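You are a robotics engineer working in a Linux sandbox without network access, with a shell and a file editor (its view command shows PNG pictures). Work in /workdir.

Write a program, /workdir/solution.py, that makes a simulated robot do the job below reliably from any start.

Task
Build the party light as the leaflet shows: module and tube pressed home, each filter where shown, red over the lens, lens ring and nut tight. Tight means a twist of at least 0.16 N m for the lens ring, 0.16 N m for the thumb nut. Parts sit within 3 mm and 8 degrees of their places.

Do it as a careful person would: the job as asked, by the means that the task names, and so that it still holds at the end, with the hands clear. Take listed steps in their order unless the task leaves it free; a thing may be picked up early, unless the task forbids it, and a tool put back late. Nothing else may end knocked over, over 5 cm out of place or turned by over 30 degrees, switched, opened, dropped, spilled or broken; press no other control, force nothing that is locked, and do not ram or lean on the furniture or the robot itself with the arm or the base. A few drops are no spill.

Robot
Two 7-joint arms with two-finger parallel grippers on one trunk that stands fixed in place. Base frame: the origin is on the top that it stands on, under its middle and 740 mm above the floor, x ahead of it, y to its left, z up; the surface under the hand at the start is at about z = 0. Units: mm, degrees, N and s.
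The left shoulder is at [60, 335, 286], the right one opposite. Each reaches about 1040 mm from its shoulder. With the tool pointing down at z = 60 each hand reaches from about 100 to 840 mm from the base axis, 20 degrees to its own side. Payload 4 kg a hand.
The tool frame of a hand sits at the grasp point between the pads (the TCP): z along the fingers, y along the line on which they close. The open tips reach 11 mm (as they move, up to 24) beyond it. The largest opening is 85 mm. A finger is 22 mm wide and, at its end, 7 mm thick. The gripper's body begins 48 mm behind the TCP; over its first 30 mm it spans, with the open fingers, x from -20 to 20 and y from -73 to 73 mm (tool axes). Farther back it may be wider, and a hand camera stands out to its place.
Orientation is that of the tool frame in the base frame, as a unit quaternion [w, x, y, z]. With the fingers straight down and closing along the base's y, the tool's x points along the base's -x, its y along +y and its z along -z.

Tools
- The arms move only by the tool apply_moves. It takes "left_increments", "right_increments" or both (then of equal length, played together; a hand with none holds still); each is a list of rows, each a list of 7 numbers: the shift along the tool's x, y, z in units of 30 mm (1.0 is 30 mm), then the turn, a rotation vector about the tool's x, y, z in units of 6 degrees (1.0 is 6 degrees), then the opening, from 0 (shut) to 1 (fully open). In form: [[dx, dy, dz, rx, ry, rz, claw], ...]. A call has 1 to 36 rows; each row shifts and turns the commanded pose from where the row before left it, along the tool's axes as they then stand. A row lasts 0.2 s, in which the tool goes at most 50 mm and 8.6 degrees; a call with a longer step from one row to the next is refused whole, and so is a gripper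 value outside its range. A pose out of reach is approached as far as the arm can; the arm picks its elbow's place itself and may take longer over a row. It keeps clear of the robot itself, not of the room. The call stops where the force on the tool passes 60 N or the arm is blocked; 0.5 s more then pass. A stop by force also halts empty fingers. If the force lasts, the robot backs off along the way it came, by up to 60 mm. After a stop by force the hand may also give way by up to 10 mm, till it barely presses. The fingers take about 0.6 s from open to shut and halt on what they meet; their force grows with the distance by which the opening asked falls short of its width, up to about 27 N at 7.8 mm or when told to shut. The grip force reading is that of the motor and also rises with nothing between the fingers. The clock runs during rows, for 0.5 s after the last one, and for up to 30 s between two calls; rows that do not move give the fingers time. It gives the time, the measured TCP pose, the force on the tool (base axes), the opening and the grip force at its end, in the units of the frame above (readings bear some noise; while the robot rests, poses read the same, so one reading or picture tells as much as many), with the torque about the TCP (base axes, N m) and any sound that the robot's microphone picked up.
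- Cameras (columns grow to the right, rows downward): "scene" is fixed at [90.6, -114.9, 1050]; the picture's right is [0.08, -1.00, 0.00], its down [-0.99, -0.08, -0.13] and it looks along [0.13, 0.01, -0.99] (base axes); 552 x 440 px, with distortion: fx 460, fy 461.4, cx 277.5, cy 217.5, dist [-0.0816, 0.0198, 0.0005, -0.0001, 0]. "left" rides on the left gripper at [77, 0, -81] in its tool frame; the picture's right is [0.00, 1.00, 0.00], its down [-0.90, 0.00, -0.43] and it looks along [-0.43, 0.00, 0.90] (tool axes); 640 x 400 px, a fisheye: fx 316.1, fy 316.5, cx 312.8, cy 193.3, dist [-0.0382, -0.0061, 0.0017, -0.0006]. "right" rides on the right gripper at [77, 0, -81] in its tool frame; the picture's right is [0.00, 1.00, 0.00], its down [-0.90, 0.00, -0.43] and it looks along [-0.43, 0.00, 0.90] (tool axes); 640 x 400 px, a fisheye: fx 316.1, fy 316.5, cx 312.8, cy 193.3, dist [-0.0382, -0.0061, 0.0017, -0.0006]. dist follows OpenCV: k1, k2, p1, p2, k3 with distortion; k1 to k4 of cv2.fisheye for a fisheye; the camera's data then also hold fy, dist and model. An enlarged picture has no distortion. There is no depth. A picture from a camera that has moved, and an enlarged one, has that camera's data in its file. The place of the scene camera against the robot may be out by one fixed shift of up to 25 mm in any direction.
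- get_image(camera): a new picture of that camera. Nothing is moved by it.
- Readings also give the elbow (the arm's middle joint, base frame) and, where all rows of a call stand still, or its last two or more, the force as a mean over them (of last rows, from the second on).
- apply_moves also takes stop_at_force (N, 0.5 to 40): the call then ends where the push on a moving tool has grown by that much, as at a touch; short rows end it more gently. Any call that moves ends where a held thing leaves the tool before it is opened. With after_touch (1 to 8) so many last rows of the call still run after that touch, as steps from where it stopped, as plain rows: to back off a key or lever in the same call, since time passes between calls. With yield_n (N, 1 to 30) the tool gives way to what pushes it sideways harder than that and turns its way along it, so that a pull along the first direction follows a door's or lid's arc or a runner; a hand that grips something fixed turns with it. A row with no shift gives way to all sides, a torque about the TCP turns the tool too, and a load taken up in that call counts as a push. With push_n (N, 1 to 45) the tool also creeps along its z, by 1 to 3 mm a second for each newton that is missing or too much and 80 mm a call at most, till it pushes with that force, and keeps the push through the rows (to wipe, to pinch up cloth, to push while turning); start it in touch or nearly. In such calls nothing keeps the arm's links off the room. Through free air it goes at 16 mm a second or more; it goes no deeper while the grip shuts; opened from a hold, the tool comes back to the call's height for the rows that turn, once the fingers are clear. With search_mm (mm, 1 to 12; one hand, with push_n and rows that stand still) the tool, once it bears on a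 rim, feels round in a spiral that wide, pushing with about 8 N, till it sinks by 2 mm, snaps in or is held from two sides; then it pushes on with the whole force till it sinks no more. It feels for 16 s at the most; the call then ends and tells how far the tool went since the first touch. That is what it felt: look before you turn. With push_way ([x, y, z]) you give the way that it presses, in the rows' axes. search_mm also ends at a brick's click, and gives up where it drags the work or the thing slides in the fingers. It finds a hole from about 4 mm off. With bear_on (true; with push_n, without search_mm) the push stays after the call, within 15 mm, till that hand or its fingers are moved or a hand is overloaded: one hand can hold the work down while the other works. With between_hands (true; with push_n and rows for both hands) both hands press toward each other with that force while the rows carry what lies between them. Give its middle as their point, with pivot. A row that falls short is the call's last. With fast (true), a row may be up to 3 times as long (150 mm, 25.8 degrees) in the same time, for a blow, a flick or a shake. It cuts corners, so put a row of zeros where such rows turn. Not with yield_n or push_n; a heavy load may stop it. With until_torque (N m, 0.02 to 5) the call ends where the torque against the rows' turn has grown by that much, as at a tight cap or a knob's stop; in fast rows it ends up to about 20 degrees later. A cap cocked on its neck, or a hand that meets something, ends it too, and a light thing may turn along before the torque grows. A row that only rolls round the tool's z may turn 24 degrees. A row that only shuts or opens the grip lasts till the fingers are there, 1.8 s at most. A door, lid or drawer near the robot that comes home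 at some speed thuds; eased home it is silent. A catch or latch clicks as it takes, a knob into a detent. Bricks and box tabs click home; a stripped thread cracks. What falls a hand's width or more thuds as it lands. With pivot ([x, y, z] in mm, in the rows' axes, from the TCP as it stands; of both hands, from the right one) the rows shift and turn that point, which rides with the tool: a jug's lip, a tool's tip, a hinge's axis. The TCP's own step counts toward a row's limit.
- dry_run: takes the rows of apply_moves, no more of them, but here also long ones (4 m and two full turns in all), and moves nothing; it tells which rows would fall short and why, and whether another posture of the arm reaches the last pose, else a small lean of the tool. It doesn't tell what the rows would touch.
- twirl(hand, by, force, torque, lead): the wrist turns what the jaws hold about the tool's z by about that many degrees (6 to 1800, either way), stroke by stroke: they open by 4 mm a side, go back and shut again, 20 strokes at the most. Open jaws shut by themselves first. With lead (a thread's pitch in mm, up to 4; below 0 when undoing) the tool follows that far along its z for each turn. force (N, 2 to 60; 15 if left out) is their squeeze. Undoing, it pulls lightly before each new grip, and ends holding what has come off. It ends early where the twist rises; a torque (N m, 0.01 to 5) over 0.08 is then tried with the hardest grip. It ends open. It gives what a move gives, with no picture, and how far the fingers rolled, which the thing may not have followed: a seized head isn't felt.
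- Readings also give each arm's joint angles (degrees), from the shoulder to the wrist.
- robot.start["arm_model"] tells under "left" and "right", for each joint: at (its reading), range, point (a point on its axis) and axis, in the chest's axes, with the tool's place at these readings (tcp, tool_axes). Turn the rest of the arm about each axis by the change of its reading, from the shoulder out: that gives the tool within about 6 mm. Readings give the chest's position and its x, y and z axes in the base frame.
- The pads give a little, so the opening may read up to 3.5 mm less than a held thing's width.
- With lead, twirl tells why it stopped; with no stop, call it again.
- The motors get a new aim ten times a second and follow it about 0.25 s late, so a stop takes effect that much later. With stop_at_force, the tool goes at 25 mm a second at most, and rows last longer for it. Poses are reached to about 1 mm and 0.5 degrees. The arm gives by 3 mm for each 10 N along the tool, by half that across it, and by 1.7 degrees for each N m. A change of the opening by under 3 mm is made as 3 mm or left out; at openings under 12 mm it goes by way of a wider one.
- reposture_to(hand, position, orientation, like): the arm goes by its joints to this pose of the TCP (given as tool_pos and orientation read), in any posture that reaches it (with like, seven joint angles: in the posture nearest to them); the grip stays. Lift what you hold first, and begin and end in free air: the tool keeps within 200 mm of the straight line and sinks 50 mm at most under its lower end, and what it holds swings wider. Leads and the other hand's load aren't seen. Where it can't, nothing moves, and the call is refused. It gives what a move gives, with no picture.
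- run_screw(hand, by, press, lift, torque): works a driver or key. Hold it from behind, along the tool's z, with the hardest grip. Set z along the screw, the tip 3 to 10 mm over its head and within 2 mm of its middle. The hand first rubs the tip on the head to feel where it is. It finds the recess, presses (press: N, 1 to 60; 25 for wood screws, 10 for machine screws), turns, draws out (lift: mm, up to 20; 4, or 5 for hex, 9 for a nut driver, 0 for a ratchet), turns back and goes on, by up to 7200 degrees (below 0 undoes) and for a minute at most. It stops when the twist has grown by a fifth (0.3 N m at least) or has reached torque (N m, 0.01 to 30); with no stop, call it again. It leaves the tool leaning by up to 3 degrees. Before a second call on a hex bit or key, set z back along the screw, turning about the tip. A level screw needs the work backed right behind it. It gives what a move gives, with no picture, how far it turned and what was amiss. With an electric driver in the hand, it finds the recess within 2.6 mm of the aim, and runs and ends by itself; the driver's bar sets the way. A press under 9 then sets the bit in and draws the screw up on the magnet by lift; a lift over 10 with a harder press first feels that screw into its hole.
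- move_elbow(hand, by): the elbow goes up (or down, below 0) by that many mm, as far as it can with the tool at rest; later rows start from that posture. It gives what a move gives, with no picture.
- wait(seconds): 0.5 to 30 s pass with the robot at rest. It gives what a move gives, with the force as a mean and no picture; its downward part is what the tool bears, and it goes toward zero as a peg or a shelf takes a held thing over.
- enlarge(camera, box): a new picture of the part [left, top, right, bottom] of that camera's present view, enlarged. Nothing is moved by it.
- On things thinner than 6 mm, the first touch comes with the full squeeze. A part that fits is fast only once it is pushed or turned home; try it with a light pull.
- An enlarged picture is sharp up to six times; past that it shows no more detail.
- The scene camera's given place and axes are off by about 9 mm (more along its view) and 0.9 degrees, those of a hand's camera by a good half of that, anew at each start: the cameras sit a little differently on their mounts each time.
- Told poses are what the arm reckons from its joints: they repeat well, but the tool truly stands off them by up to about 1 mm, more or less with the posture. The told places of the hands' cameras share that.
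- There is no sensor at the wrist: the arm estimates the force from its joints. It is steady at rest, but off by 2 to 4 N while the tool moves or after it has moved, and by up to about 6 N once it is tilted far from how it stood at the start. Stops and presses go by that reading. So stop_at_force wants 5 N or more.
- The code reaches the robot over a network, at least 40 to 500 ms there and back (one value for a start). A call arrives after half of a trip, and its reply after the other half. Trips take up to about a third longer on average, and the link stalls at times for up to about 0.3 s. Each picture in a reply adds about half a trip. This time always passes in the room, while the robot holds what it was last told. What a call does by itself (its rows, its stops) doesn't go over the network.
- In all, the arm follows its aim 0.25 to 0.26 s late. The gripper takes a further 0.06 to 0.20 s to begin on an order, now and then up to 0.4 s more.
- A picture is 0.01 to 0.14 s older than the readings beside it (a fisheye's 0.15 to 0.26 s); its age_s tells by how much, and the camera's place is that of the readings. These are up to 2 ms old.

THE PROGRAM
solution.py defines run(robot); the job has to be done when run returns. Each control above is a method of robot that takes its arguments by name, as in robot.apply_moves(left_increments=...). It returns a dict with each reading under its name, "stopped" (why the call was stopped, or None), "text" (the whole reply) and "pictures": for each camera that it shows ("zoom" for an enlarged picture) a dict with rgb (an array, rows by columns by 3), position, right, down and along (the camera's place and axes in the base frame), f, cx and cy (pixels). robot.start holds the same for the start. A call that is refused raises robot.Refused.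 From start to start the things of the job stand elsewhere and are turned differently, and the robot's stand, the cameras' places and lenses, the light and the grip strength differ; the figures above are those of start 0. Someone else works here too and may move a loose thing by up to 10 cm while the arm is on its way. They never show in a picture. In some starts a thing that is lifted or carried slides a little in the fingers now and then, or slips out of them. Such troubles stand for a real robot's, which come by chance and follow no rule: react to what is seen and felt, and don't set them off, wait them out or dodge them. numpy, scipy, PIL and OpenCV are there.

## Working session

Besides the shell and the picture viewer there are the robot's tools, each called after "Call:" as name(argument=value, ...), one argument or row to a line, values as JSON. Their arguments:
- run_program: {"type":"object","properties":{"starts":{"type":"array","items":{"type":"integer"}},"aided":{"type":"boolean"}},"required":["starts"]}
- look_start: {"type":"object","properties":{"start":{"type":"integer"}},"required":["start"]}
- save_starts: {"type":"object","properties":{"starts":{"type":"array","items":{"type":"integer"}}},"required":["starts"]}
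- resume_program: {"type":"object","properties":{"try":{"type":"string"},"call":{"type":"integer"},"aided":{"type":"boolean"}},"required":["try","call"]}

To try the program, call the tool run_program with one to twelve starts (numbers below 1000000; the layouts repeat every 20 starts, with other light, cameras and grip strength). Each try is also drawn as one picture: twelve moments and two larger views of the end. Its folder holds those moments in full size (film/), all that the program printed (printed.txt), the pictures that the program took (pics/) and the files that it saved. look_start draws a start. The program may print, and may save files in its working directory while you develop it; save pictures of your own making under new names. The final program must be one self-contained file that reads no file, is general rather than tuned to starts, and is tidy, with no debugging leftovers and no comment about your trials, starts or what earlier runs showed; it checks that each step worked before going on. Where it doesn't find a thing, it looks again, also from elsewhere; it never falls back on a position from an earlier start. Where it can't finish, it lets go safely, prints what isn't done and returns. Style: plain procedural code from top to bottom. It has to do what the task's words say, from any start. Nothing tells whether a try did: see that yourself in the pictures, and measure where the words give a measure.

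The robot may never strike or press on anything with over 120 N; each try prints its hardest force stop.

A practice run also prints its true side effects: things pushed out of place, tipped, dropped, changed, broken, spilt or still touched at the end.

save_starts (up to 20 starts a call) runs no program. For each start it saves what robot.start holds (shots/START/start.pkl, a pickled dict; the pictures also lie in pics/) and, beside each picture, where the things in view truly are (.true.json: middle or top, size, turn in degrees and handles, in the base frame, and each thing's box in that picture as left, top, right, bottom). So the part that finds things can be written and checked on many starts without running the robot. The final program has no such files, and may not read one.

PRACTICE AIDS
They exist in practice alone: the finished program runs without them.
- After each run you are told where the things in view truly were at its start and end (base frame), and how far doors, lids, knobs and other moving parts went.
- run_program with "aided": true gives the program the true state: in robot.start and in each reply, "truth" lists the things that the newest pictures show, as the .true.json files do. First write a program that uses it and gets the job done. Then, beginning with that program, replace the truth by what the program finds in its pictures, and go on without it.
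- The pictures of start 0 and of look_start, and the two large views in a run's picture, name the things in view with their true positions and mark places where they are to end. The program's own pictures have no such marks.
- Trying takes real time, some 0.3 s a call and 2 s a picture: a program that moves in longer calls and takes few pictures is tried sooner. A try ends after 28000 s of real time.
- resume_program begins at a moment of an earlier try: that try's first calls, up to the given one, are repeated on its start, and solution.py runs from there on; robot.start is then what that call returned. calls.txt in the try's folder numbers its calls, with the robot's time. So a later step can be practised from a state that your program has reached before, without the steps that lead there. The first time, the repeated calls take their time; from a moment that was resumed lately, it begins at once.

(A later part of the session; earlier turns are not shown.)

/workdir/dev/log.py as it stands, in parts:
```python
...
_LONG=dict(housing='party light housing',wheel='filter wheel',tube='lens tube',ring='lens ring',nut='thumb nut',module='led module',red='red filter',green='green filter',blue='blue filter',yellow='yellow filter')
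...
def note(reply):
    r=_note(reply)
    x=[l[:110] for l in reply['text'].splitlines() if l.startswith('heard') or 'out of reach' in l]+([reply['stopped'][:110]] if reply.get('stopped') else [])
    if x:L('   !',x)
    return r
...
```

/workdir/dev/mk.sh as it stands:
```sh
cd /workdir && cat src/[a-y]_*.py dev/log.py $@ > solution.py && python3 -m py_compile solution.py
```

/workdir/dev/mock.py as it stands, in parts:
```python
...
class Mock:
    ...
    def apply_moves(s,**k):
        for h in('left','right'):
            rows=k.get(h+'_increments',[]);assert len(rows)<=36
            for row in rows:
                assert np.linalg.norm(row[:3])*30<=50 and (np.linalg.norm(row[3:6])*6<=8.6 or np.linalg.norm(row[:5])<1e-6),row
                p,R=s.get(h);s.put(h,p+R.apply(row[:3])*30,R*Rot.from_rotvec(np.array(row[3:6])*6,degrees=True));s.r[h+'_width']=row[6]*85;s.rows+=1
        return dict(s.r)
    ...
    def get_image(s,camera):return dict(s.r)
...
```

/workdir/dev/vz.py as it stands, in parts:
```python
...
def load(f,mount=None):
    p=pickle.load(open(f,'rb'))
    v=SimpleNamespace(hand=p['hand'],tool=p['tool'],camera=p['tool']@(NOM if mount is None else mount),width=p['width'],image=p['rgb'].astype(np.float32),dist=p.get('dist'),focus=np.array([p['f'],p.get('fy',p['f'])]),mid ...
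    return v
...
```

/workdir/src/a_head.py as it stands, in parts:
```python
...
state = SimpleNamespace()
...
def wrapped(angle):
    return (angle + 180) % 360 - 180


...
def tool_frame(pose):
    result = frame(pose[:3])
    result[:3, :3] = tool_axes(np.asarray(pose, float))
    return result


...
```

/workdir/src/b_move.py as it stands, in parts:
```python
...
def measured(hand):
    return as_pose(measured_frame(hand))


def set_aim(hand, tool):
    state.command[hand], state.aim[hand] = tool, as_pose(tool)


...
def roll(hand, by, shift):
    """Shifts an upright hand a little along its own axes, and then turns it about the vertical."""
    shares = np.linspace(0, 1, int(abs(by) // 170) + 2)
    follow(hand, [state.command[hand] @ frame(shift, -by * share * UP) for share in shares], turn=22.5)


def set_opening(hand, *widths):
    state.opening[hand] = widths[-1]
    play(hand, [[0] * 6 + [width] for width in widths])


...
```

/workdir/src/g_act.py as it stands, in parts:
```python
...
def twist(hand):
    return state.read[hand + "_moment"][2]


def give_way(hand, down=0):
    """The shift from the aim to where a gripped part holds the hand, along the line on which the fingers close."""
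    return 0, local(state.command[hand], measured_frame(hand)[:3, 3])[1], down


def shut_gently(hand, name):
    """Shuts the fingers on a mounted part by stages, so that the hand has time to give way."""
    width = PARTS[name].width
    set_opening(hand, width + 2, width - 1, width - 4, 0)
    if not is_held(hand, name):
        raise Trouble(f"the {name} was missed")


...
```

```bash
cd /workdir; awk 'NR>=183 && NR<=196' runs/038_start4/calls.txt | cut -c1-150; grep -n " 33[0-9]\.[0-9]" runs/038_start4/calls.txt | cut -c1-150; cat dev/xb.py | head -50
```

```text
183 341.9 s apply_moves
184 343.0 s apply_moves
185 345.1 s apply_moves
186 347.1 s apply_moves
187 348.1 s apply_moves
188 349.2 s apply_moves
189 350.2 s apply_moves
190 351.9 s apply_moves
191 352.7 s apply_moves
192 359.4 s reposture_to
193 360.8 s apply_moves
194 360.8 s enlarge
195 362.6 s apply_moves
196 365.3 s apply_moves
177:177 331.2 s apply_moves
178:178 332.4 s apply_moves
179:179 335.0 s apply_moves
180:180 336.5 s apply_moves
181:181 338.6 s apply_moves
182:182 339.8 s apply_moves

import base64
BLOB=_pk.loads(base64.b64decode(b'gASVdQcAAAAAAAB9lCiMBnRoaW5nc5R9lCiMB2hvdXNpbmeUXZQoXZQoR7/vv1kHGVx0R7/ADLAgRVNlRwAAAAAAAAAAR0BzKlkp/+C2ZV2UKEc/wAywIEVTZke/779ZBxlcc0cAAAAAAAAAAEfAX/SBl3Aje2VdlChHAAAAAAAAAABHAAAAAAAAAABHP/AAAAAAAAFHAAAAAAAAAABlXZQoRwAAAAAAAAAARwAAAAAAAAAARwAAAAAAAAAARz/wAAAAAAAAZWWMA251dJRdlChdlChHP/AAAAAAAABHAAAAAAAAAABHAAAAAAAAAABHQHEwk05ncO9lXZQoRwAAAAAAAAAARz/wAAAAAAAARwAAAAAAAAAAR0BtRyIfhYfbZV2UKEcAAAAAAAAAAEcAAAAAAAAAAEc/8AAAAAAAAEcAAAAAAAAAAGVdlChHAAAAAAAAAABHAAAAAAAAAABHAAAAAAAAAABHP/AAAAAAAABlZYwEYmx1ZZRdlChdlChHP/AAAAAAAABHAAAAAAAAAABHAAAAAAAAAABHQHJruvzS/l5lXZQoRwAAAAAAAAAARz/wAAAAAAAARwAAAAAAAAAAR0BHx7+N5EuHZV2UKEcAAAAAAAAAAEcAAAAAAAAAAEc/8AAAAAAAAEcAAAAAAAAAAGVdlChHAAAAAAAAAABHAAAAAAAAAABHAAAAAAAAAABHP/AAAAAAAABlZYwFZ3JlZW6UXZQoXZQoRz/wAAAAAAAARwAAAAAAAAAARwAAAAAAAAAAR0B6EN81OzN5ZV2UKEcAAAAAAAAAAEc/8AAAAAAAAEcAAAAAAAAAAEfAWtnQqX1Y5WVdlChHAAAAAAAAAABHAAAAAAAAAABHP/AAAAAAAABHAAAAAAAAAABlXZQoRwAAAAAAAAAARwAAAAAAAAAARwAAAAAAAAAARz/wAAAAAAAAZWWMBXdoZWVslF2UKF2UKEc/79HMkbISoUe/uyZvX2c68UcAAAAAAAAAAEdAcNFpLggbe2VdlChHP7smb19nOvFHP+/RzJGyEqFHAAAAAAAAAABHwHIuoehlTv5lXZQoRwAAAAAAAAAARwAAAAAAAAAARz/v////////RwAAAAAAAAAAZV2UKEcAAAAAAAAAAEcAAAAAAAAAAEcAAAAAAAAAAEc/8AAAAAAAAGVljANyZWSUXZQoXZQoRz/wAAAAAAAARwAAAAAAAAAARwAAAAAAAAAAR0BbMv21Yx3mZV2UKEcAAAAAAAAAAEc/8AAAAAAAA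EcAAAAAAAAAAEfAZjuYAlgdBWVdlChHAAAAAAAAAABHAAAAAAAAAABHP/AAAAAAAABHAAAAAAAAAABlXZQoRwAAAAAAAAAARwAAAAAAAAAARwAAAAAAAAAARz/wAAAAAAAAZWWMBnllbGxvd5RdlChdlChHP/AAAAAAAABHAAAAAAAAAABHAAAAAAAAAABHQDjOgOG5gLVlXZQoRwAAAAAAAAAARz/wAAAAAAAARwAAAAAAAAAAR8BkEUabMOoUZV2UKEcAAAAAAAAAAEcAAAAAAAAAAEc/8AAAAAAAAEcAAAAAAAAAAGVdlChHAAAAAAAAAABHAAAAAAAAAABHAAAAAAAAAABHP/AAAAAAAABlZYwGbW9kdWxllF2UKF2UKEe/779ZBxlcdEe/wAywIEVTZUcAAAAAAAAAAEdAcypZKf/gtmVdlChHP8AMsCBFU2ZHv++/WQcZXHNHAAAAAAAAAABHwF/0gZdwI3tlXZQoRwAAAAAAAAAARwAAAAAAAAAARz/wAAAAAAABR0BEwAAAAAABZV2UKEcAAAAAAAAAAEcAAAAAAAAAAEcAAAAAAAAAAEc/8AAAAAAAAGVljAR0dWJllF2UKF2UKEe/779ZBxlcdEe/wAywIEVTZUcAAAAAAAAAAEdAcypZKf/gtmVdlChHP8AMsCBFU2ZHv++/WQcZXHNHAAAAAAAAAABHwF/0gZdwI3tlXZQoRwAAAAAAAAAARwAAAAAAAAAARz/wAAAAAAABR0BEAAAAAAABZV2UKEcAAAAAAAAAAEcAAAAAAAAAAEcAAAAAAAAAAEc/8AAAAAAAAGVljARyaW5nlF2UKF2UKEe/779ZBxlcdEe/wAywIEVTZUcAAAAAAAAAAEdAcypZKf/gtmVdlChHP8AMsCBFU2ZHv++/WQcZXHNHAAAAAAAAAABHwF/0gZdwI3tlXZQoRwAAAAAAAAAARwAAAAAAAAAARz/wAAAAAAABR0BTwAAAAAAAZV2UKEcAAAAAAAAAAEcAAAAAAAAAAEcAAAAAAAAAAEc/8AAAAAAAAGVldYwHbGVhZmxldJRdlChdlChHP/AAAAAAAABHAAAAAAAAAABHAAAAAAAAAABHQH1AAAAAAABlXZQoRwAAAAAAAAAARz/wAAAAAAAARwAAAAAAAAAAR0BIAAAAAAAAZV2UKEcAAAAAAAAAAEcAAAAAAAAAAEc/8AAAAAAAAEcAAAAAAAAAAGVdlChHAAAAAAAAAABHAAAAAAAAAABHAAAAAAAAAABHP/AAAAAAAABlZXUu'))
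```

```bash
cd /workdir; cat > dev/x3b.py <<'EOF'

def _setup(robot,dump,hand,aim):
    d=_pk.load(open(dump,'rb'));vars(state).update(d['state']);state.robot=robot;state.fast=True
    note(robot.start);set_aim(hand,tool_frame(np.array(aim,float)))
def _row(hand,tag,pic=True,names=('ring','tube','housing')):
    r=state.read;s=f"{tag:10s} M {r[hand+'_moment']} F {r[hand+'_wrist_force']} p {r[hand+'_tool_pos']} dyaw {wrapped(measured(hand)[3]-state.aim[hand][3]):.1f} w {r[hand+'_width']} fast {int(state.fast)}"
    if pic:
        T=note(state.robot.get_image(camera=hand)).get('truth') or []
        for n in names:
            t=[t for t in T if t['name']==_LONG[n]]
            s+=f" | {n} {t[0]['yaw']:.0f} z{t[0]['centre'][2]:.0f} t{t[0]['tilt']}" if t else ''
    print(s)
EOF
cat > dev/x3.py <<'EOF'
def run(robot):
    h='right';_setup(robot,'/workdir/runs/038_start4/s_tighten_ring.pkl',h,[272.3,27.3,101,87.3,0])
    _row(h,'open');shut_gently(h,'ring');_row(h,'shut')
    roll(h,-40,give_way(h,1));_row(h,'40');a=40;n=0
    while a<200 and n<6:
        roll(h,-5,give_way(h));a+=5;_row(h,str(a));n+=not state.fast
    set_opening(h,52);_row(h,'open')
EOF
sh dev/mk.sh dev/x3b.py dev/x3.py; grep "travel" runs/038_start4/log.txt | sed -n '14,22p'
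```

```text
 228.8 travel right [271.7  27.3 190.   27.2  -0.2]
 244.0 travel right [285.2  24.3 190.  167.3  60. ]
 270.2 travel right [273.9  27.4 190.   87.2   0. ]
 352.7 travel right [285.8  24.8 190.  167.3  60. ]
 376.0 travel right [273.9  27.1 190.   87.    0. ]
 401.4 travel left [286.   29.1 190.  187.2  60. ]
 401.4 travel right [  60. -630.  350.  -90.    0.]
 435.8 travel left [272.3  26.2 190.   87.    0. ]
 470.0 travel left [284.9  28.2 190.  187.3  50. ]
```

Call:
resume_program(
  try="038_start4",
  call=177,
  aided=true,
)

```text
start 4: the program ran to its end; ended at 361 s after 55 calls; force stops 0; side effects: light base is still touched; picture: runs/039_start4/film.png
truly, at the start (base frame, mm): party light housing middle [238.0, 9.0, 66.0], turned -153.0 degrees; filter wheel middle [410.0, -170.0, 12.0], turned -89.0 degrees; red filter middle [393.0, -294.0, 9.0], turned 122.0 degrees; green filter middle [268.0, 336.0, 9.0], turned 112.0 degrees; blue filter middle [92.0, -184.0, 9.0], turned 167.0 degrees; yellow filter middle [209.0, -225.0, 9.0], turned -99.0 degrees; led module middle [271.0, 245.0, 12.0], turned -84.0 degrees; lens tube middle [332.0, 253.0, 21.0], turned 7.0 degrees; lens ring middle [426.0, 31.0, 8.0], turned -78.0 degrees; thumb nut middle [454.0, -45.0, 8.0], turned -26.0 degrees; leaflet middle [604.0, 63.0, 133.0], turned -88.0 degrees; pitch knob middle [405.0, -400.0, 9.0], turned -90.0 degrees; lamp holder block middle [245.0, 170.0, 8.0], turned -90.0 degrees; volume knob middle [435.0, -440.0, 9.0], turned -90.0 degrees; idler wheel middle [440.0, -500.0, 8.0], turned -90.0 degrees; platter middle [303.0, -485.0, 20.0], turned -90.0 degrees
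truly, at the end (base frame, mm): party light housing middle [221.0, 21.0, 66.0], turned -168.0 degrees; filter wheel middle [410.0, -170.0, 12.0], turned -89.0 degrees; red filter middle [393.0, -294.0, 9.0], turned 122.0 degrees; green filter middle [268.0, 336.0, 9.0], turned 112.0 degrees; blue filter middle [92.0, -184.0, 9.0], turned 167.0 degrees; yellow filter middle [209.0, -225.0, 9.0], turned -99.0 degrees; led module middle [258.0, 28.0, 55.0], turned -50.0 degrees; lens tube middle [258.0, 28.0, 62.0], turned 32.0 degrees; lens ring middle [258.0, 28.0, 83.0], turned 67.0 degrees; thumb nut middle [454.0, -45.0, 8.0], turned -26.0 degrees; lamp holder block middle [245.0, 170.0, 8.0], turned -90.0 degrees; leaflet middle [604.0, 63.0, 133.0], turned -88.0 degrees
82 t0 | tube 76 z61 t0 | housing -153 z66 t0
90         M [0.01, 0.07, -0.03] F [1.3, -1.5, 3.1] p [273.6, 27.0, 100.6] dyaw 0.3 w 44.0 fast 1 | ring 109 z82 t0 | tube 74 z61 t0 | housing -153 z66 t0
95         M [0.02, 0.33, 0.1] F [3.4, -2.1, 0.6] p [273.7, 27.0, 100.7] dyaw 0.4 w 43.5 fast 1 | ring 106 z82 t0 | tube 71 z61 t0 | housing -153 z66 t0
100        M [0.14, 0.26, 0.12] F [2.2, -1.0, -0.3] p [273.0, 27.0, 100.7] dyaw 0.3 w 44.0 fast 1 | ring 103 z82 t0 | tube 68 z61 t0 | housing -153 z66 t0
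105        M [0.25, 0.17, 0.11] F [0.3, -1.0, 0.4] p [272.7, 27.1, 100.5] dyaw 0.6 w 44.0 fast 1 | ring 100 z82 t0 | tube 65 z61 t0 | housing -153 z66 t0
110        M [0.41, 0.07, 0.07] F [1.1, -3.1, 0.6] p [272.8, 27.1, 100.5] dyaw 0.4 w 44.0 fast 1 | ring 97 z82 t0 | tube 62 z61 t0 | housing -153 z66 t0
115        M [0.15, 0.26, 0.12] F [1.2, -0.4, 0.0] p [272.9, 27.1, 100.4] dyaw 0.4 w 44.4 fast 1 | ring 94 z82 t0 | tube 58 z61 t0 | housing -153 z66 t0
120        M [0.11, 0.35, 0.12] F [2.3, -1.3, -0.4] p [272.6, 27.3, 100.4] dyaw 0.3 w 44.4 fast 1 | ring 91 z82 t0 | tube 55 z61 t0 | housing -153 z66 t0
125        M [0.06, 0.31, 0.04] F [0.6, -0.5, -0.5] p [273.2, 26.8, 100.5] dyaw 0.4 w 44.4 fast 1 | ring 88 z82 t0 | tube 53 z61 t0 | housing -153 z66 t0
130        M [0.11, 0.45, 0.12] F [2.2, -1.4, -0.8] p [273.5, 26.6, 100.6] dyaw 0.2 w 44.4 fast 1 | ring 85 z82 t0 | tube 50 z61 t0 | housing -153 z66 t0
135        M [0.43, 0.61, 0.62] F [2.8, -5.6, 1.6] p [273.9, 25.8, 100.9] dyaw 0.9 w 44.0 fast 0 | ring 82 z82 t1 | tube 47 z61 t1 | housing -153 z66 t0
140        M [0.43, 0.59, 0.39] F [3.1, -7.1, 3.5] p [273.1, 24.5, 101.5] dyaw 1.0 w 44.0 fast 0 | ring 77 z83 t4 | tube 42 z62 t4 | housing -156 z66 t0
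145        M [0.53, 0.97, 0.49] F [2.1, -8.5, 6.3] p [270.9, 23.7, 102.2] dyaw 0.9 w 44.0 fast 0 | ring 72 z84 t6 | tube 37 z63 t6 | housing -159 z66 t0
150        M [0.53, 1.01, 0.77] F [2.2, -5.2, 4.3] p [268.9, 24.2, 103.3] dyaw 1.4 w 44.0 fast 0 | ring 70 z85 t5 | tube 35 z64 t5 | housing -161 z67 t1
155        M [0.63, 1.09, 0.69] F [-0.8, -7.4, 7.3] p [266.3, 23.1, 102.4] dyaw 1.3 w 44.4 fast 0 | ring 66 z85 t6 | tube 31 z64 t6 | housing -165 z67 t1
160        M [0.57, 0.7, 0.55] F [-1.1, -5.5, 4.8] p [263.8, 21.6, 102.2] dyaw 1.4 w 44.4 fast 0 | ring 63 z85 t6 | tube 28 z64 t6 | housing -168 z66 t0
open       M [0.0, 0.23, 0.0] F [3.1, -2.2, 0.5] p [264.2, 21.2, 102.3] dyaw 1.5 w 51.9 fast 0 | ring 67 z83 t0 | tube 32 z62 t0 | housing -168 z66 t0
```

```bash
cd /workdir; head -14 runs/039_start4/printed.txt | cut -c1-200; for s in 0 7 9 2 16 10 12 11 5; do echo == $s; grep "truth tube\|truth ring\|truth housing" runs/038_start$s/log.txt | awk '{printf "%s %s %s %s | ", $1,$3,$6,$7}' | cut -c1-700; echo; done
```

```text
open       M [0.37, 0.07, -0.03] F [1.0, -2.5, 0.2] p [272.6, 27.7, 102.1] dyaw 0.4 w 51.7 fast 1 | ring -169 z82 t0 | tube 95 z61 t0 | housing -153 z66 t0
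shut       M [0.33, 0.0, -0.13] F [0.8, -2.7, 0.2] p [272.5, 27.6, 101.3] dyaw -0.2 w 44.4 fast 1 | ring -169 z82 t0 | tube 95 z61 t0 | housing -153 z66 t0
40         M [0.15, 0.27, 0.03] F [1.4, -2.6, 2.3] p [272.9, 27.4, 101.5] dyaw 0.2 w 44.4 fast 1 | ring 151 z82 t0 | tube 94 z61 t0 | housing -153 z66 t0
45         M [-0.16, 0.35, 0.05] F [1.5, -0.2, 2.1] p [273.0, 27.3, 101.5] dyaw 0.0 w 44.4 fast 1 | ring 146 z82 t0 | tube 93 z61 t0 | housing -153 z66 t0
50         M [0.08, 0.29, -0.02] F [1.6, -1.7, 3.7] p [273.0, 27.3, 101.5] dyaw 0.3 w 44.4 fast 1 | ring 141 z82 t0 | tube 92 z61 t0 | housing -153 z66 t0
55         M [-0.03, 0.31, 0.02] F [1.1, -1.1, 3.3] p [273.0, 27.3, 101.5] dyaw 0.2 w 44.4 fast 1 | ring 136 z82 t0 | tube 90 z61 t0 | housing -153 z66 t0
60         M [-0.02, 0.16, -0.13] F [1.3, -0.6, 3.7] p [273.0, 27.3, 101.5] dyaw 0.4 w 44.4 fast 1 | ring 132 z82 t0 | tube 88 z61 t0 | housing -153 z66 t0
65         M [0.04, 0.35, 0.05] F [1.9, -1.1, 3.9] p [273.1, 27.2, 101.5] dyaw 0.1 w 44.4 fast 1 | ring 126 z82 t0 | tube 86 z61 t0 | housing -153 z66 t0
70         M [0.04, 0.37, -0.07] F [1.7, -1.6, 2.2] p [273.1, 27.2, 101.5] dyaw 0.4 w 44.4 fast 1 | ring 122 z82 t0 | tube 83 z61 t0 | housing -153 z66 t0
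75         M [-0.11, 0.41, -0.01] F [2.7, -1.0, 2.2] p [273.1, 27.1, 101.5] dyaw 0.2 w 44.4 fast 1 | ring 117 z82 t0 | tube 81 z61 t0 | housing -153 z66 t0
80         M [0.0, 0.19, 0.06] F [1.4, -1.2, 3.4] p [273.2, 27.1, 101.3] dyaw 0.4 w 44.4 fast 1 | ring 114 z82 t0 | tube 78 z61 t0 | housing -153 z66 t0
85         M [0.12, 0.03, 0.06] F [0.1, -1.4, 3.2] p [273.5, 27.1, 100.8] dyaw 0.2 w 44.0 fast 1 | ring 111 z82 t0 | tube 76 z61 t0 | housing -153 z66 t0
90         M [0.01, 0.07, -0.03] F [1.3, -1.5, 3.1] p [273.6, 27.0, 100.6] dyaw 0.3 w 44.0 fast 1 | ring 109 z82 t0 | tube 74 z61 t0 | housing -153 z66 t0
95         M [0.02, 0.33, 0.1] F [3.4, -2.1, 0.6] p [273.7, 27.0, 100.7] dyaw 0.4 w 43.5 fast 1 | ring 106 z82 t0 | tube 71 z61 t0 | housing -153 z66 t0
== 0
132.9 housing 66.0], 23.0, | 175.5 tube 21.0], -79.0, | 188.8 tube 173.0], -26.0, | 188.8 housing 66.0], 23.0, | 228.3 ring 8.0], 2.0, | 250.4 ring 171.0], -166.0, | 250.4 housing 66.0], 23.0, | 263.8 ring 86.0], -166.0, | 274.2 housing 66.0], 23.0, | 365.5 housing 66.0], 22.0, | 394.5 housing 66.0], 22.0, | 426.2 housing 66.0], 22.0, | 455.3 housing 66.0], 22.0, | 492.2 housing 66.0], 22.0, | 492.2 ring 82.0], 54.0, | 520.4 housing 66.0], 22.0, | 719.4 housing 66.0], 22.0, | 719.4 housing 66.0], 22.0, | 

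== 7
133.9 housing 66.0], 173.0, | 158.2 tube 21.0], -112.0, | 171.1 tube 173.0], -119.0, | 171.1 housing 66.0], 173.0, | 194.8 ring 8.0], -95.0, | 206.6 ring 172.0], -102.0, | 206.6 housing 66.0], 173.0, | 218.3 ring 86.0], -101.0, | 225.6 housing 66.0], 173.0, | 316.4 housing 66.0], 172.0, | 347.2 housing 66.0], 172.0, | 379.3 housing 66.0], 171.0, | 410.0 housing 66.0], 171.0, | 444.0 housing 66.0], 171.0, | 444.0 ring 82.0], 155.0, | 469.1 housing 66.0], 171.0, | 701.9 housing 66.0], 171.0, | 701.9 housing 66.0], 171.0, | 

== 9
196.6 housing 66.0], -94.0, | 231.3 tube 21.0], -135.0, | 247.8 tube 174.0], -59.0, | 247.8 housing 66.0], -94.0, | 289.8 ring 8.0], 4.0, | 302.7 ring 170.0], -31.0, | 302.7 housing 66.0], -94.0, | 316.0 ring 86.0], -31.0, | 322.6 housing 66.0], -94.0, | 429.0 housing 66.0], -95.0, | 460.0 housing 66.0], -95.0, | 492.6 housing 66.0], -95.0, | 523.1 housing 66.0], -95.0, | 561.9 housing 66.0], -96.0, | 561.9 ring 82.0], 143.0, | 587.5 housing 66.0], -96.0, | 786.4 housing 66.0], -96.0, | 786.4 housing 66.0], -96.0, | 

== 2
165.4 housing 66.0], -17.0, | 188.5 tube 21.0], -71.0, | 212.7 tube 174.0], 32.0, | 212.7 housing 66.0], -17.0, | 250.8 ring 8.0], 78.0, | 270.0 ring 172.0], -120.0, | 270.0 housing 66.0], -17.0, | 281.4 ring 86.0], -120.0, | 288.5 housing 66.0], -17.0, | 384.1 housing 66.0], -18.0, | 404.8 housing 66.0], -18.0, | 427.8 housing 66.0], -18.0, | 448.7 housing 66.0], -18.0, | 472.4 housing 66.0], -18.0, | 493.6 housing 66.0], -18.0, | 516.8 housing 66.0], -18.0, | 537.2 housing 66.0], -18.0, | 569.9 housing 66.0], -19.0, | 569.9 ring 82.0], -167.0, | 652.9 housing 66.0], -19.0, | 827.3 housing 66.0], -19.0, | 827.3 housing 66.0], -19.0, | 

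== 16
161.2 housing 66.0], 0.0, | 217.5 tube 21.0], 156.0, | 230.6 tube 174.0], 117.0, | 230.6 housing 66.0], 0.0, | 275.3 ring 8.0], -89.0, | 310.8 ring 8.0], 137.0, | 323.3 ring 172.0], 96.0, | 323.3 housing 66.0], 0.0, | 335.2 ring 86.0], 96.0, | 349.1 housing 66.0], -1.0, | 441.2 housing 66.0], -1.0, | 476.5 housing 66.0], -1.0, | 507.4 housing 66.0], -1.0, | 535.1 housing 66.0], -1.0, | 567.9 housing 66.0], -1.0, | 591.5 housing 66.0], -2.0, | 613.1 housing 66.0], -2.0, | 643.5 housing 66.0], -2.0, | 668.8 housing 66.0], -2.0, | 

== 10
228.6 housing 66.0], 74.0, | 265.1 tube 21.0], 152.0, | 280.4 tube 173.0], 85.0, | 280.4 housing 66.0], 74.0, | 302.6 tube 62.0], 86.0, | 314.2 housing 66.0], 74.0, | 334.1 ring 8.0], -132.0, | 349.9 ring 172.0], 122.0, | 349.9 housing 66.0], 74.0, | 363.4 ring 86.0], 122.0, | 371.5 housing 66.0], 74.0, | 

== 12
208.9 housing 66.0], -90.0, | 249.8 tube 21.0], 150.0, | 263.5 tube 174.0], 150.0, | 263.5 housing 66.0], -90.0, | 291.2 ring 8.0], 91.0, | 307.2 ring 172.0], -180.0, | 307.2 housing 66.0], -90.0, | 321.1 ring 86.0], -180.0, | 329.3 housing 66.0], -90.0, | 420.0 housing 66.0], -91.0, | 444.5 housing 66.0], -91.0, | 486.6 housing 66.0], -92.0, | 512.2 housing 66.0], -92.0, | 540.6 housing 66.0], -92.0, | 565.7 housing 66.0], -92.0, | 594.4 housing 66.0], -93.0, | 619.8 housing 66.0], -93.0, | 648.1 housing 66.0], -93.0, | 672.8 housing 66.0], -93.0, | 701.2 housing 66.0], -93.0, | 726.0 housing 66.0], -93.0, | 

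== 11
224.9 housing 66.0], -90.0, | 254.5 tube 21.0], 151.0, | 273.5 tube 174.0], -118.0, | 273.5 housing 66.0], -90.0, | 316.9 ring 8.0], 96.0, | 330.6 ring 172.0], 157.0, | 330.6 housing 66.0], -90.0, | 365.5 ring 86.0], 157.0, | 373.3 housing 66.0], -90.0, | 471.2 housing 66.0], -93.0, | 471.2 ring 82.0], -53.0, | 495.8 housing 66.0], -93.0, | 722.2 housing 66.0], -93.0, | 722.2 housing 66.0], -93.0, | 

== 5
133.3 housing 66.0], -171.0, | 163.0 tube 21.0], 77.0, | 177.4 tube 174.0], 26.0, | 177.4 housing 66.0], -171.0, | 204.6 ring 8.0], -57.0, | 241.7 ring 8.0], -57.0, | 260.2 ring 172.0], 72.0, | 260.2 housing 66.0], -171.0, | 272.6 ring 86.0], 72.0, | 280.4 housing 66.0], -171.0, | 365.2 housing 66.0], -171.0, | 380.0 housing 66.0], -171.0, | 395.1 housing 66.0], -171.0, | 410.5 housing 66.0], -170.0, | 426.8 housing 66.0], -171.0, | 459.6 housing 66.0], -171.0, | 
```

```bash
cd /workdir; cat > dev/x3.py <<'EOF'
def run(robot):
    h='right';_setup(robot,'/workdir/runs/038_start4/s_tighten_ring.pkl',h,[272.3,27.3,101,87.3,0])
    shut_gently(h,'ring')
    roll(h,-60,give_way(h,1));_row(h,'60')
    roll(h,-20,give_way(h));_row(h,'80')
    roll(h,-15,give_way(h));_row(h,'95')
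    note(robot.wait(seconds=5));_row(h,'wait')
    set_opening(h,52);_row(h,'open')
    roll(h,95,(0,0,-1));_row(h,'back')
    for k in range(6):
        shut_gently(h,'ring');_row(h,'shut',0)
        roll(h,-10,give_way(h,1));_row(h,'10')
        set_opening(h,52);_row(h,'open')
        roll(h,10,(0,0,-1))
        if not state.fast:break
EOF
sh dev/mk.sh dev/x3b.py dev/x3.py
```

```text
(no output)
```

Call:
resume_program(
  try="038_start4",
  call=177,
  aided=true,
)

```text
start 4: the program ran to its end; ended at 375 s after 49 calls; force stops 0; side effects: none; picture: runs/040_start4/film.png
truly, at the start (base frame, mm): party light housing middle [238.0, 9.0, 66.0], turned -153.0 degrees; filter wheel middle [410.0, -170.0, 12.0], turned -89.0 degrees; red filter middle [393.0, -294.0, 9.0], turned 122.0 degrees; green filter middle [268.0, 336.0, 9.0], turned 112.0 degrees; blue filter middle [92.0, -184.0, 9.0], turned 167.0 degrees; yellow filter middle [209.0, -225.0, 9.0], turned -99.0 degrees; led module middle [271.0, 245.0, 12.0], turned -84.0 degrees; lens tube middle [332.0, 253.0, 21.0], turned 7.0 degrees; lens ring middle [426.0, 31.0, 8.0], turned -78.0 degrees; thumb nut middle [454.0, -45.0, 8.0], turned -26.0 degrees; leaflet middle [604.0, 63.0, 133.0], turned -88.0 degrees; pitch knob middle [405.0, -400.0, 9.0], turned -90.0 degrees; lamp holder block middle [245.0, 170.0, 8.0], turned -90.0 degrees; volume knob middle [435.0, -440.0, 9.0], turned -90.0 degrees; idler wheel middle [440.0, -500.0, 8.0], turned -90.0 degrees; platter middle [303.0, -485.0, 20.0], turned -90.0 degrees
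truly, at the end (base frame, mm): party light housing middle [238.0, 9.0, 66.0], turned -153.0 degrees; filter wheel middle [410.0, -170.0, 12.0], turned -89.0 degrees; green filter middle [268.0, 336.0, 9.0], turned 112.0 degrees; blue filter middle [92.0, -184.0, 9.0], turned 167.0 degrees; yellow filter middle [209.0, -225.0, 9.0], turned -99.0 degrees; led module middle [272.0, 26.0, 55.0], turned -34.0 degrees; lens tube middle [272.0, 27.0, 61.0], turned 35.0 degrees; lens ring middle [272.0, 27.0, 82.0], turned 70.0 degrees; thumb nut middle [454.0, -45.0, 8.0], turned -26.0 degrees; lamp holder block middle [245.0, 170.0, 8.0], turned -90.0 degrees; leaflet middle [604.0, 63.0, 133.0], turned -88.0 degrees
 | ring 96 z82 t0 | tube 44 z61 t0 | housing -153 z66 t0
shut       M [0.25, 0.29, -0.14] F [-0.7, -1.3, 0.1] p [271.9, 27.2, 101.5] dyaw 0.1 w 44.4 fast 1
10         M [0.08, 0.34, 0.09] F [1.4, -1.8, 2.2] p [271.9, 27.2, 101.4] dyaw 0.5 w 44.4 fast 1 | ring 86 z82 t0 | tube 43 z61 t0 | housing -153 z66 t0
open       M [0.01, 0.29, -0.14] F [2.0, -0.9, 0.4] p [272.2, 26.9, 100.1] dyaw -0.2 w 52.4 fast 1 | ring 86 z82 t0 | tube 43 z61 t0 | housing -153 z66 t0
shut       M [-0.07, 0.21, -0.03] F [1.2, 0.3, -0.4] p [272.0, 27.0, 100.8] dyaw -0.1 w 43.5 fast 1
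10         M [0.09, 0.1, 0.08] F [1.0, -1.6, 2.5] p [272.0, 27.0, 100.8] dyaw 0.4 w 43.5 fast 1 | ring 76 z82 t0 | tube 41 z61 t0 | housing -153 z66 t0
open       M [0.18, 0.17, -0.09] F [0.9, -0.7, 0.2] p [271.6, 26.8, 99.9] dyaw -0.1 w 52.8 fast 1 | ring 76 z82 t0 | tube 41 z61 t0 | housing -153 z66 t0
shut       M [0.05, 0.17, -0.04] F [1.3, -0.8, -1.0] p [271.8, 26.9, 101.2] dyaw 0.3 w 44.4 fast 1
10         M [-0.04, 0.32, 0.05] F [2.4, -0.3, 1.8] p [272.1, 27.3, 100.6] dyaw 0.2 w 44.0 fast 1 | ring 75 z82 t0 | tube 40 z61 t0 | housing -153 z66 t0
open       M [-0.03, 0.26, -0.08] F [2.0, -0.4, -0.5] p [271.8, 27.0, 100.2] dyaw 0.2 w 51.9 fast 1 | ring 75 z82 t0 | tube 40 z61 t0 | housing -153 z66 t0
shut       M [0.03, 0.29, -0.16] F [1.9, -0.8, -0.3] p [271.9, 27.0, 101.5] dyaw -0.1 w 44.4 fast 1
10         M [0.04, 0.4, 0.01] F [1.3, -1.7, 3.6] p [271.7, 27.5, 102.3] dyaw 0.4 w 43.5 fast 1 | ring 74 z82 t0 | tube 38 z61 t0 | housing -153 z66 t0
open       M [0.05, 0.28, -0.06] F [1.6, -0.9, -2.0] p [271.7, 27.4, 102.2] dyaw 0.4 w 52.8 fast 1 | ring 74 z82 t0 | tube 38 z61 t0 | housing -153 z66 t0
shut       M [0.27, 0.15, 0.0] F [1.0, -1.6, -0.2] p [271.9, 27.2, 101.1] dyaw -0.1 w 44.4 fast 1
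10         M [0.39, 0.28, 0.18] F [1.5, -2.9, 1.7] p [271.9, 27.3, 100.6] dyaw 0.4 w 44.0 fast 1 | ring 72 z82 t0 | tube 37 z61 t0 | housing -153 z66 t0
open       M [0.36, 0.29, -0.04] F [1.5, -2.6, -0.2] p [272.0, 26.7, 100.0] dyaw -0.1 w 51.9 fast 1 | ring 72 z82 t0 | tube 37 z61 t0 | housing -153 z66 t0
shut       M [0.0, 0.24, -0.05] F [1.1, -0.9, -0.3] p [272.0, 27.1, 101.7] dyaw -0.2 w 44.4 fast 1
10         M [0.16, 0.28, 0.11] F [1.1, -1.1, 3.9] p [272.2, 27.8, 102.3] dyaw 0.7 w 44.0 fast 1 | ring 70 z82 t0 | tube 35 z61 t0 | housing -153 z66 t0
open       M [0.17, 0.21, -0.06] F [1.4, -1.1, -1.3] p [272.2, 27.8, 102.2] dyaw 0.6 w 51.9 fast 1 | ring 70 z82 t0 | tube 35 z61 t0 | housing -153 z66 t0
```

```bash
cd /workdir; head -9 runs/040_start4/printed.txt | cut -c1-200
```

```text
60         M [0.16, 0.27, 0.07] F [2.6, -1.8, 2.5] p [273.0, 27.4, 100.7] dyaw -0.3 w 44.4 fast 0 | ring 131 z82 t0 | tube 79 z61 t0 | housing -153 z66 t0
80         M [-0.33, 0.31, -0.06] F [3.7, 0.8, 1.9] p [272.9, 27.1, 100.8] dyaw -0.2 w 44.4 fast 0 | ring 111 z82 t0 | tube 59 z61 t0 | housing -153 z66 t0
95         M [0.12, 0.19, -0.01] F [1.6, -1.6, 3.7] p [273.0, 27.1, 100.7] dyaw -0.1 w 44.4 fast 0 | ring 96 z82 t0 | tube 44 z61 t0 | housing -153 z66 t0
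wait       M [0.12, 0.22, -0.04] F [1.5, -1.5, 4.3] p [273.0, 27.1, 100.7] dyaw -0.1 w 44.4 fast 0 | ring 96 z82 t0 | tube 44 z61 t0 | housing -153 z66 t0
open       M [0.15, 0.21, -0.06] F [1.2, -1.8, 1.4] p [272.5, 26.9, 99.6] dyaw -0.1 w 52.4 fast 1 | ring 96 z82 t0 | tube 44 z61 t0 | housing -153 z66 t0
back       M [0.24, 0.18, -0.12] F [1.3, -2.3, -0.1] p [272.9, 27.4, 101.3] dyaw 0.3 w 52.4 fast 1 | ring 96 z82 t0 | tube 44 z61 t0 | housing -153 z66 t0
shut       M [0.25, 0.29, -0.14] F [-0.7, -1.3, 0.1] p [271.9, 27.2, 101.5] dyaw 0.1 w 44.4 fast 1
10         M [0.08, 0.34, 0.09] F [1.4, -1.8, 2.2] p [271.9, 27.2, 101.4] dyaw 0.5 w 44.4 fast 1 | ring 86 z82 t0 | tube 43 z61 t0 | housing -153 z66 t0
open       M [0.01, 0.29, -0.14] F [2.0, -0.9, 0.4] p [272.2, 26.9, 100.1] dyaw -0.2 w 52.4 fast 1 | ring 86 z82 t0 | tube 43 z61 t0 | housing -153 z66 t0
```

```bash
cd /workdir; tail -3 runs/040_start4/calls.txt; cat > dev/x3.py <<'EOF'
def _tw(h,total,per,ut=None):
    y0=measured(h)[3]
    rows=[[0,0,0,0,0,per/6,state.opening[h]/85]]*int(total/per)
    r=note(state.robot.apply_moves(right_increments=rows,**(dict(until_torque=ut) if ut else {})))
    went=wrapped(y0-measured(h)[3])
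    a=state.aim[h].copy();a[3]=measured(h)[3] if r['stopped'] else a[3]-total;set_aim(h,tool_frame(a))
    return went,bool(r['stopped'])
def run(robot):
    h='right';_setup(robot,'/workdir/runs/038_start4/s_tighten_ring.pkl',h,[272.1,27.3,101,87.3,0]);state.opening[h]=52
    for ut in (.4,.3,.2):
        o=[]
        for k in range(2):
            w,s=_tw(h,24,4,ut);o.append((round(w),s));roll(h,w,(0,0,0))
        print('air',ut,o)
    for ut,per in ((.4,4),(.3,4),(.2,4),(.3,2),(.2,2),(.4,8),(.3,8),(None,12),(None,24)):
        shut_gently(h,'ring')
        w,s=_tw(h,24,per,ut);m=twist(h);f=state.fast
        set_opening(h,52);_row(h,f'{ut} {per}: {w:.0f} {s} D{m-twist(h):.2f} f{int(f)}',names=('ring','tube'))
        roll(h,w,(0,0,0))
        if not state.fast:break
EOF
sh dev/mk.sh dev/x3b.py dev/x3.py
```

```text
224 373.8 s apply_moves
225 373.9 s get_image
226 374.9 s apply_moves
```

Call:
resume_program(
  try="040_start4",
  call=226,
  aided=true,
)

```text
start 4: the program ran to its end; ended at 436 s after 57 calls; force stops 0; side effects: none; picture: runs/041_start4/film.png
truly, at the start (base frame, mm): party light housing middle [238.0, 9.0, 66.0], turned -153.0 degrees; filter wheel middle [410.0, -170.0, 12.0], turned -89.0 degrees; red filter middle [393.0, -294.0, 9.0], turned 122.0 degrees; green filter middle [268.0, 336.0, 9.0], turned 112.0 degrees; blue filter middle [92.0, -184.0, 9.0], turned 167.0 degrees; yellow filter middle [209.0, -225.0, 9.0], turned -99.0 degrees; led module middle [271.0, 245.0, 12.0], turned -84.0 degrees; lens tube middle [332.0, 253.0, 21.0], turned 7.0 degrees; lens ring middle [426.0, 31.0, 8.0], turned -78.0 degrees; thumb nut middle [454.0, -45.0, 8.0], turned -26.0 degrees; leaflet middle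 [604.0, 63.0, 133.0], turned -88.0 degrees; pitch knob middle [405.0, -400.0, 9.0], turned -90.0 degrees; lamp holder block middle [245.0, 170.0, 8.0], turned -90.0 degrees; volume knob middle [435.0, -440.0, 9.0], turned -90.0 degrees; idler wheel middle [440.0, -500.0, 8.0], turned -90.0 degrees; platter middle [303.0, -485.0, 20.0], turned -90.0 degrees
truly, at the end (base frame, mm): party light housing middle [238.0, 9.0, 66.0], turned -153.0 degrees; filter wheel middle [410.0, -170.0, 12.0], turned -89.0 degrees; green filter middle [268.0, 336.0, 9.0], turned 112.0 degrees; blue filter middle [92.0, -184.0, 9.0], turned 167.0 degrees; yellow filter middle [209.0, -225.0, 9.0], turned -99.0 degrees; led module middle [272.0, 26.0, 55.0], turned -34.0 degrees; lens tube middle [272.0, 27.0, 61.0], turned 21.0 degrees; lens ring middle [272.0, 27.0, 82.0], turned 56.0 degrees; thumb nut middle [454.0, -45.0, 8.0], turned -26.0 degrees; lamp holder block middle [245.0, 170.0, 8.0], turned -90.0 degrees; leaflet middle [604.0, 63.0, 133.0], turned -88.0 degrees
air 0.4 [(24, False), (24, False)]
air 0.3 [(24, False), (24, False)]
air 0.2 [(24, False), (25, False)]
0.4 4: 1 True D-0.19 f1 M [0.22, 0.22, -0.11] F [1.9, -1.5, 0.4] p [272.0, 27.0, 100.9] dyaw 0.5 w 52.4 fast 1 | ring 71 z82 t0 | tube 34 z61 t0
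0.3 4: 4 True D-0.16 f1 M [0.02, 0.2, -0.09] F [1.5, -0.6, -1.1] p [272.0, 27.2, 100.9] dyaw 0.6 w 52.4 fast 1 | ring 69 z82 t0 | tube 32 z61 t0
0.2 4: 1 True D0.00 f1 M [0.1, 0.26, -0.2] F [1.6, -0.7, -0.7] p [271.7, 26.8, 100.3] dyaw 0.0 w 51.9 fast 1 | ring 67 z82 t0 | tube 31 z61 t0
0.3 2: 1 True D-0.12 f1 M [0.02, 0.14, -0.12] F [0.7, -0.6, 0.3] p [271.7, 26.8, 100.3] dyaw 0.5 w 51.9 fast 1 | ring 66 z82 t0 | tube 31 z61 t0
0.2 2: 1 True D-0.14 f1 M [0.15, 0.2, -0.08] F [1.5, -1.1, -0.4] p [271.7, 26.7, 100.2] dyaw 0.4 w 51.9 fast 1 | ring 65 z82 t0 | tube 30 z61 t0
0.4 8: 3 True D-0.12 f1 M [-0.03, 0.06, -0.06] F [1.2, -0.3, 0.1] p [271.8, 27.0, 100.2] dyaw 0.6 w 51.9 fast 1 | ring 64 z82 t0 | tube 29 z61 t0
0.3 8: 3 True D-0.15 f1 M [0.27, 0.38, -0.13] F [2.4, -1.8, -0.7] p [271.7, 26.9, 100.1] dyaw 0.2 w 51.9 fast 1 | ring 65 z82 t0 | tube 27 z61 t0
None 12: 24 False D0.22 f1 M [0.13, 0.31, -0.15] F [2.0, -1.4, -0.1] p [271.7, 26.9, 100.0] dyaw 0.5 w 52.4 fast 1 | ring 59 z82 t0 | tube 24 z61 t0
None 24: 24 False D0.19 f1 M [0.17, 0.2, -0.17] F [1.5, -0.7, 1.0] p [271.9, 27.0, 100.1] dyaw 0.1 w 52.4 fast 1 | ring 56 z82 t0 | tube 21 z61 t0
```

```bash
cd /workdir; head -5 runs/041_start4/printed.txt | cut -c1-200
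```

```text
air 0.4 [(24, False), (24, False)]
air 0.3 [(24, False), (24, False)]
air 0.2 [(24, False), (25, False)]
0.4 4: 1 True D-0.19 f1 M [0.22, 0.22, -0.11] F [1.9, -1.5, 0.4] p [272.0, 27.0, 100.9] dyaw 0.5 w 52.4 fast 1 | ring 71 z82 t0 | tube 34 z61 t0
0.3 4: 4 True D-0.16 f1 M [0.02, 0.2, -0.09] F [1.5, -0.6, -1.1] p [272.0, 27.2, 100.9] dyaw 0.6 w 52.4 fast 1 | ring 69 z82 t0 | tube 32 z61 t0
```

```bash
cd /workdir; cat > dev/x3.py <<'EOF'
def _tw(h,total,per,ut=None,down=0):
    y0=measured(h)[3];n=int(total/per)
    rows=[[0,0,down/n/30,0,0,per/6,state.opening[h]/85]]*n
    r=note(state.robot.apply_moves(right_increments=rows,**(dict(until_torque=ut) if ut else {})))
    went=wrapped(y0-measured(h)[3])
    if r['stopped'] and not hasattr(state,'said'):print(r['text'][:600]);state.said=1
    a=state.aim[h].copy();a[3]=measured(h)[3] if r['stopped'] else a[3]-total;set_aim(h,tool_frame(a))
    return went,bool(r['stopped'])
def run(robot):
    h='right';_setup(robot,'/workdir/runs/038_start4/s_tighten_ring.pkl',h,[272.3,27.3,101,87.3,0]);state.opening[h]=52
    for ut in (.15,.12):
        w,s=_tw(h,120,5,ut);print('air',ut,w,s);roll(h,w,(0,0,0))
    for ut,light in ((.15,1),(.15,1),(.25,1),(.25,1),(.3,0),(.3,0)):
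        set_opening(h,44.8,41.3) if light else shut_gently(h,'ring')
        w,s=_tw(h,120,5,ut);f=state.fast;print('   ',state.read['right_tool_pos'],state.read['right_wrist_force'])
        set_opening(h,52);_row(h,f'{ut} {light}: {w:.0f} {s} f{int(f)}',names=('ring','tube'))
        roll(h,w,(0,0,0))
        if not state.fast:break
EOF
sh dev/mk.sh dev/x3b.py dev/x3.py
```

```text
(no output)
```

Call:
resume_program(
  try="038_start4",
  call=177,
  aided=true,
)

```text
start 4: the program ran to its end; ended at 386 s after 34 calls; force stops 0; side effects: none; picture: runs/042_start4/film.png
truly, at the start (base frame, mm): party light housing middle [238.0, 9.0, 66.0], turned -153.0 degrees; filter wheel middle [410.0, -170.0, 12.0], turned -89.0 degrees; red filter middle [393.0, -294.0, 9.0], turned 122.0 degrees; green filter middle [268.0, 336.0, 9.0], turned 112.0 degrees; blue filter middle [92.0, -184.0, 9.0], turned 167.0 degrees; yellow filter middle [209.0, -225.0, 9.0], turned -99.0 degrees; led module middle [271.0, 245.0, 12.0], turned -84.0 degrees; lens tube middle [332.0, 253.0, 21.0], turned 7.0 degrees; lens ring middle [426.0, 31.0, 8.0], turned -78.0 degrees; thumb nut middle [454.0, -45.0, 8.0], turned -26.0 degrees; leaflet middle [604.0, 63.0, 133.0], turned -88.0 degrees; pitch knob middle [405.0, -400.0, 9.0], turned -90.0 degrees; lamp holder block middle [245.0, 170.0, 8.0], turned -90.0 degrees; volume knob middle [435.0, -440.0, 9.0], turned -90.0 degrees; idler wheel middle [440.0, -500.0, 8.0], turned -90.0 degrees; platter middle [303.0, -485.0, 20.0], turned -90.0 degrees
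truly, at the end (base frame, mm): party light housing middle [238.0, 9.0, 66.0], turned -153.0 degrees; filter wheel middle [410.0, -170.0, 12.0], turned -89.0 degrees; red filter middle [393.0, -294.0, 9.0], turned 122.0 degrees; green filter middle [268.0, 336.0, 9.0], turned 112.0 degrees; blue filter middle [92.0, -184.0, 9.0], turned 167.0 degrees; yellow filter middle [209.0, -225.0, 9.0], turned -99.0 degrees; led module middle [272.0, 26.0, 55.0], turned -34.0 degrees; lens tube middle [272.0, 26.0, 61.0], turned 67.0 degrees; lens ring middle [272.0, 26.0, 82.0], turned 104.0 degrees; thumb nut middle [454.0, -45.0, 8.0], turned -26.0 degrees; lamp holder block middle [245.0, 170.0, 8.0], turned -90.0 degrees; leaflet middle [604.0, 63.0, 133.0], turned -88.0 degrees
air 0.15 120.47159025125194 False
air 0.12 120.14156703102316 False
time: 353.0
left_tool_pos: [60.0, 630.0, 350.0]
left_orientation: [-0.001, 0.708, 0.706, 0.001]
left_wrist_force: [2.7, -0.5, -1.0]
left_moment: [0.18, 0.33, -0.02]
left_width: 85.3
left_gripper_force: 0.0
left_joint angles: [-76.8, -1.9, 13.0, 100.5, 0.4, 81.3, -0.1]
left_elbow: [52.0, 319.0, 706.2]
right_tool_pos: [273.0, 27.4, 100.7]
right_orientation: [-0.002, 0.98, 0.199, 0.0]
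right_wrist_force: [2.8, 0.2, -0.8]
right_moment: [0.12, 0.16, -0.13]
right_width: 44.0
right_gripper_force: 10.1
right_joint angles: [27.1, 40.2, -48.3, 108.2, 39.2, 49.5, -72.5]
right_elbow: [301.9, -213.9, 610.0]
    [273.0, 27.4, 100.7] [2.8, 0.2, -0.8]
0.15 1: 65 True f1 M [0.06, 0.22, -0.03] F [1.6, -0.5, -0.6] p [272.5, 27.0, 100.4] dyaw -0.1 w 52.4 fast 1 | ring 135 z82 t0 | tube 91 z61 t0
    [271.3, 27.3, 100.6] [0.1, -1.7, -0.3]
0.15 1: 2 True f1 M [0.15, 0.25, -0.13] F [2.0, -1.2, -0.1] p [271.3, 27.3, 100.7] dyaw 0.1 w 52.8 fast 1 | ring 135 z82 t0 | tube 91 z61 t0
    [271.7, 26.8, 100.6] [2.2, -1.0, -0.3]
0.25 1: 27 True f1 M [0.22, 0.34, -0.07] F [2.6, -1.2, -0.3] p [271.7, 26.8, 100.6] dyaw 0.1 w 52.4 fast 1 | ring 129 z82 t0 | tube 85 z61 t0
    [272.4, 27.1, 100.3] [0.7, -1.5, -0.7]
0.25 1: 69 True f1 M [0.12, 0.17, -0.01] F [0.8, -1.3, -0.8] p [272.4, 27.1, 100.3] dyaw 0.1 w 52.4 fast 1 | ring 113 z82 t0 | tube 69 z61 t0
    [271.5, 26.8, 100.4] [1.5, -0.4, -0.7]
0.3 0: 10 True f1 M [0.16, 0.35, -0.07] F [2.7, -0.9, -0.9] p [271.6, 26.8, 100.4] dyaw 0.1 w 51.9 fast 1 | ring 103 z82 t0 | tube 67 z61 t0
    [271.4, 26.9, 100.4] [1.0, -0.8, -0.1]
0.3 0: 2 True f1 M [0.22, 0.16, -0.14] F [1.4, -1.5, -0.4] p [271.4, 26.9, 100.3] dyaw 0.6 w 52.4 fast 1 | ring 104 z82 t0 | tube 67 z61 t0
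```

```bash
cd /workdir; head -22 runs/042_start4/printed.txt | cut -c1-330
```

```text
air 0.15 120.47159025125194 False
air 0.12 120.14156703102316 False
time: 353.0
left_tool_pos: [60.0, 630.0, 350.0]
left_orientation: [-0.001, 0.708, 0.706, 0.001]
left_wrist_force: [2.7, -0.5, -1.0]
left_moment: [0.18, 0.33, -0.02]
left_width: 85.3
left_gripper_force: 0.0
left_joint angles: [-76.8, -1.9, 13.0, 100.5, 0.4, 81.3, -0.1]
left_elbow: [52.0, 319.0, 706.2]
right_tool_pos: [273.0, 27.4, 100.7]
right_orientation: [-0.002, 0.98, 0.199, 0.0]
right_wrist_force: [2.8, 0.2, -0.8]
right_moment: [0.12, 0.16, -0.13]
right_width: 44.0
right_gripper_force: 10.1
right_joint angles: [27.1, 40.2, -48.3, 108.2, 39.2, 49.5, -72.5]
right_elbow: [301.9, -213.9, 610.0]
    [273.0, 27.4, 100.7] [2.8, 0.2, -0.8]
0.15 1: 65 True f1 M [0.06, 0.22, -0.03] F [1.6, -0.5, -0.6] p [272.5, 27.0, 100.4] dyaw -0.1 w 52.4 fast 1 | ring 135 z82 t0 | tube 91 z61 t0
    [271.3, 27.3, 100.6] [0.1, -1.7, -0.3]
```

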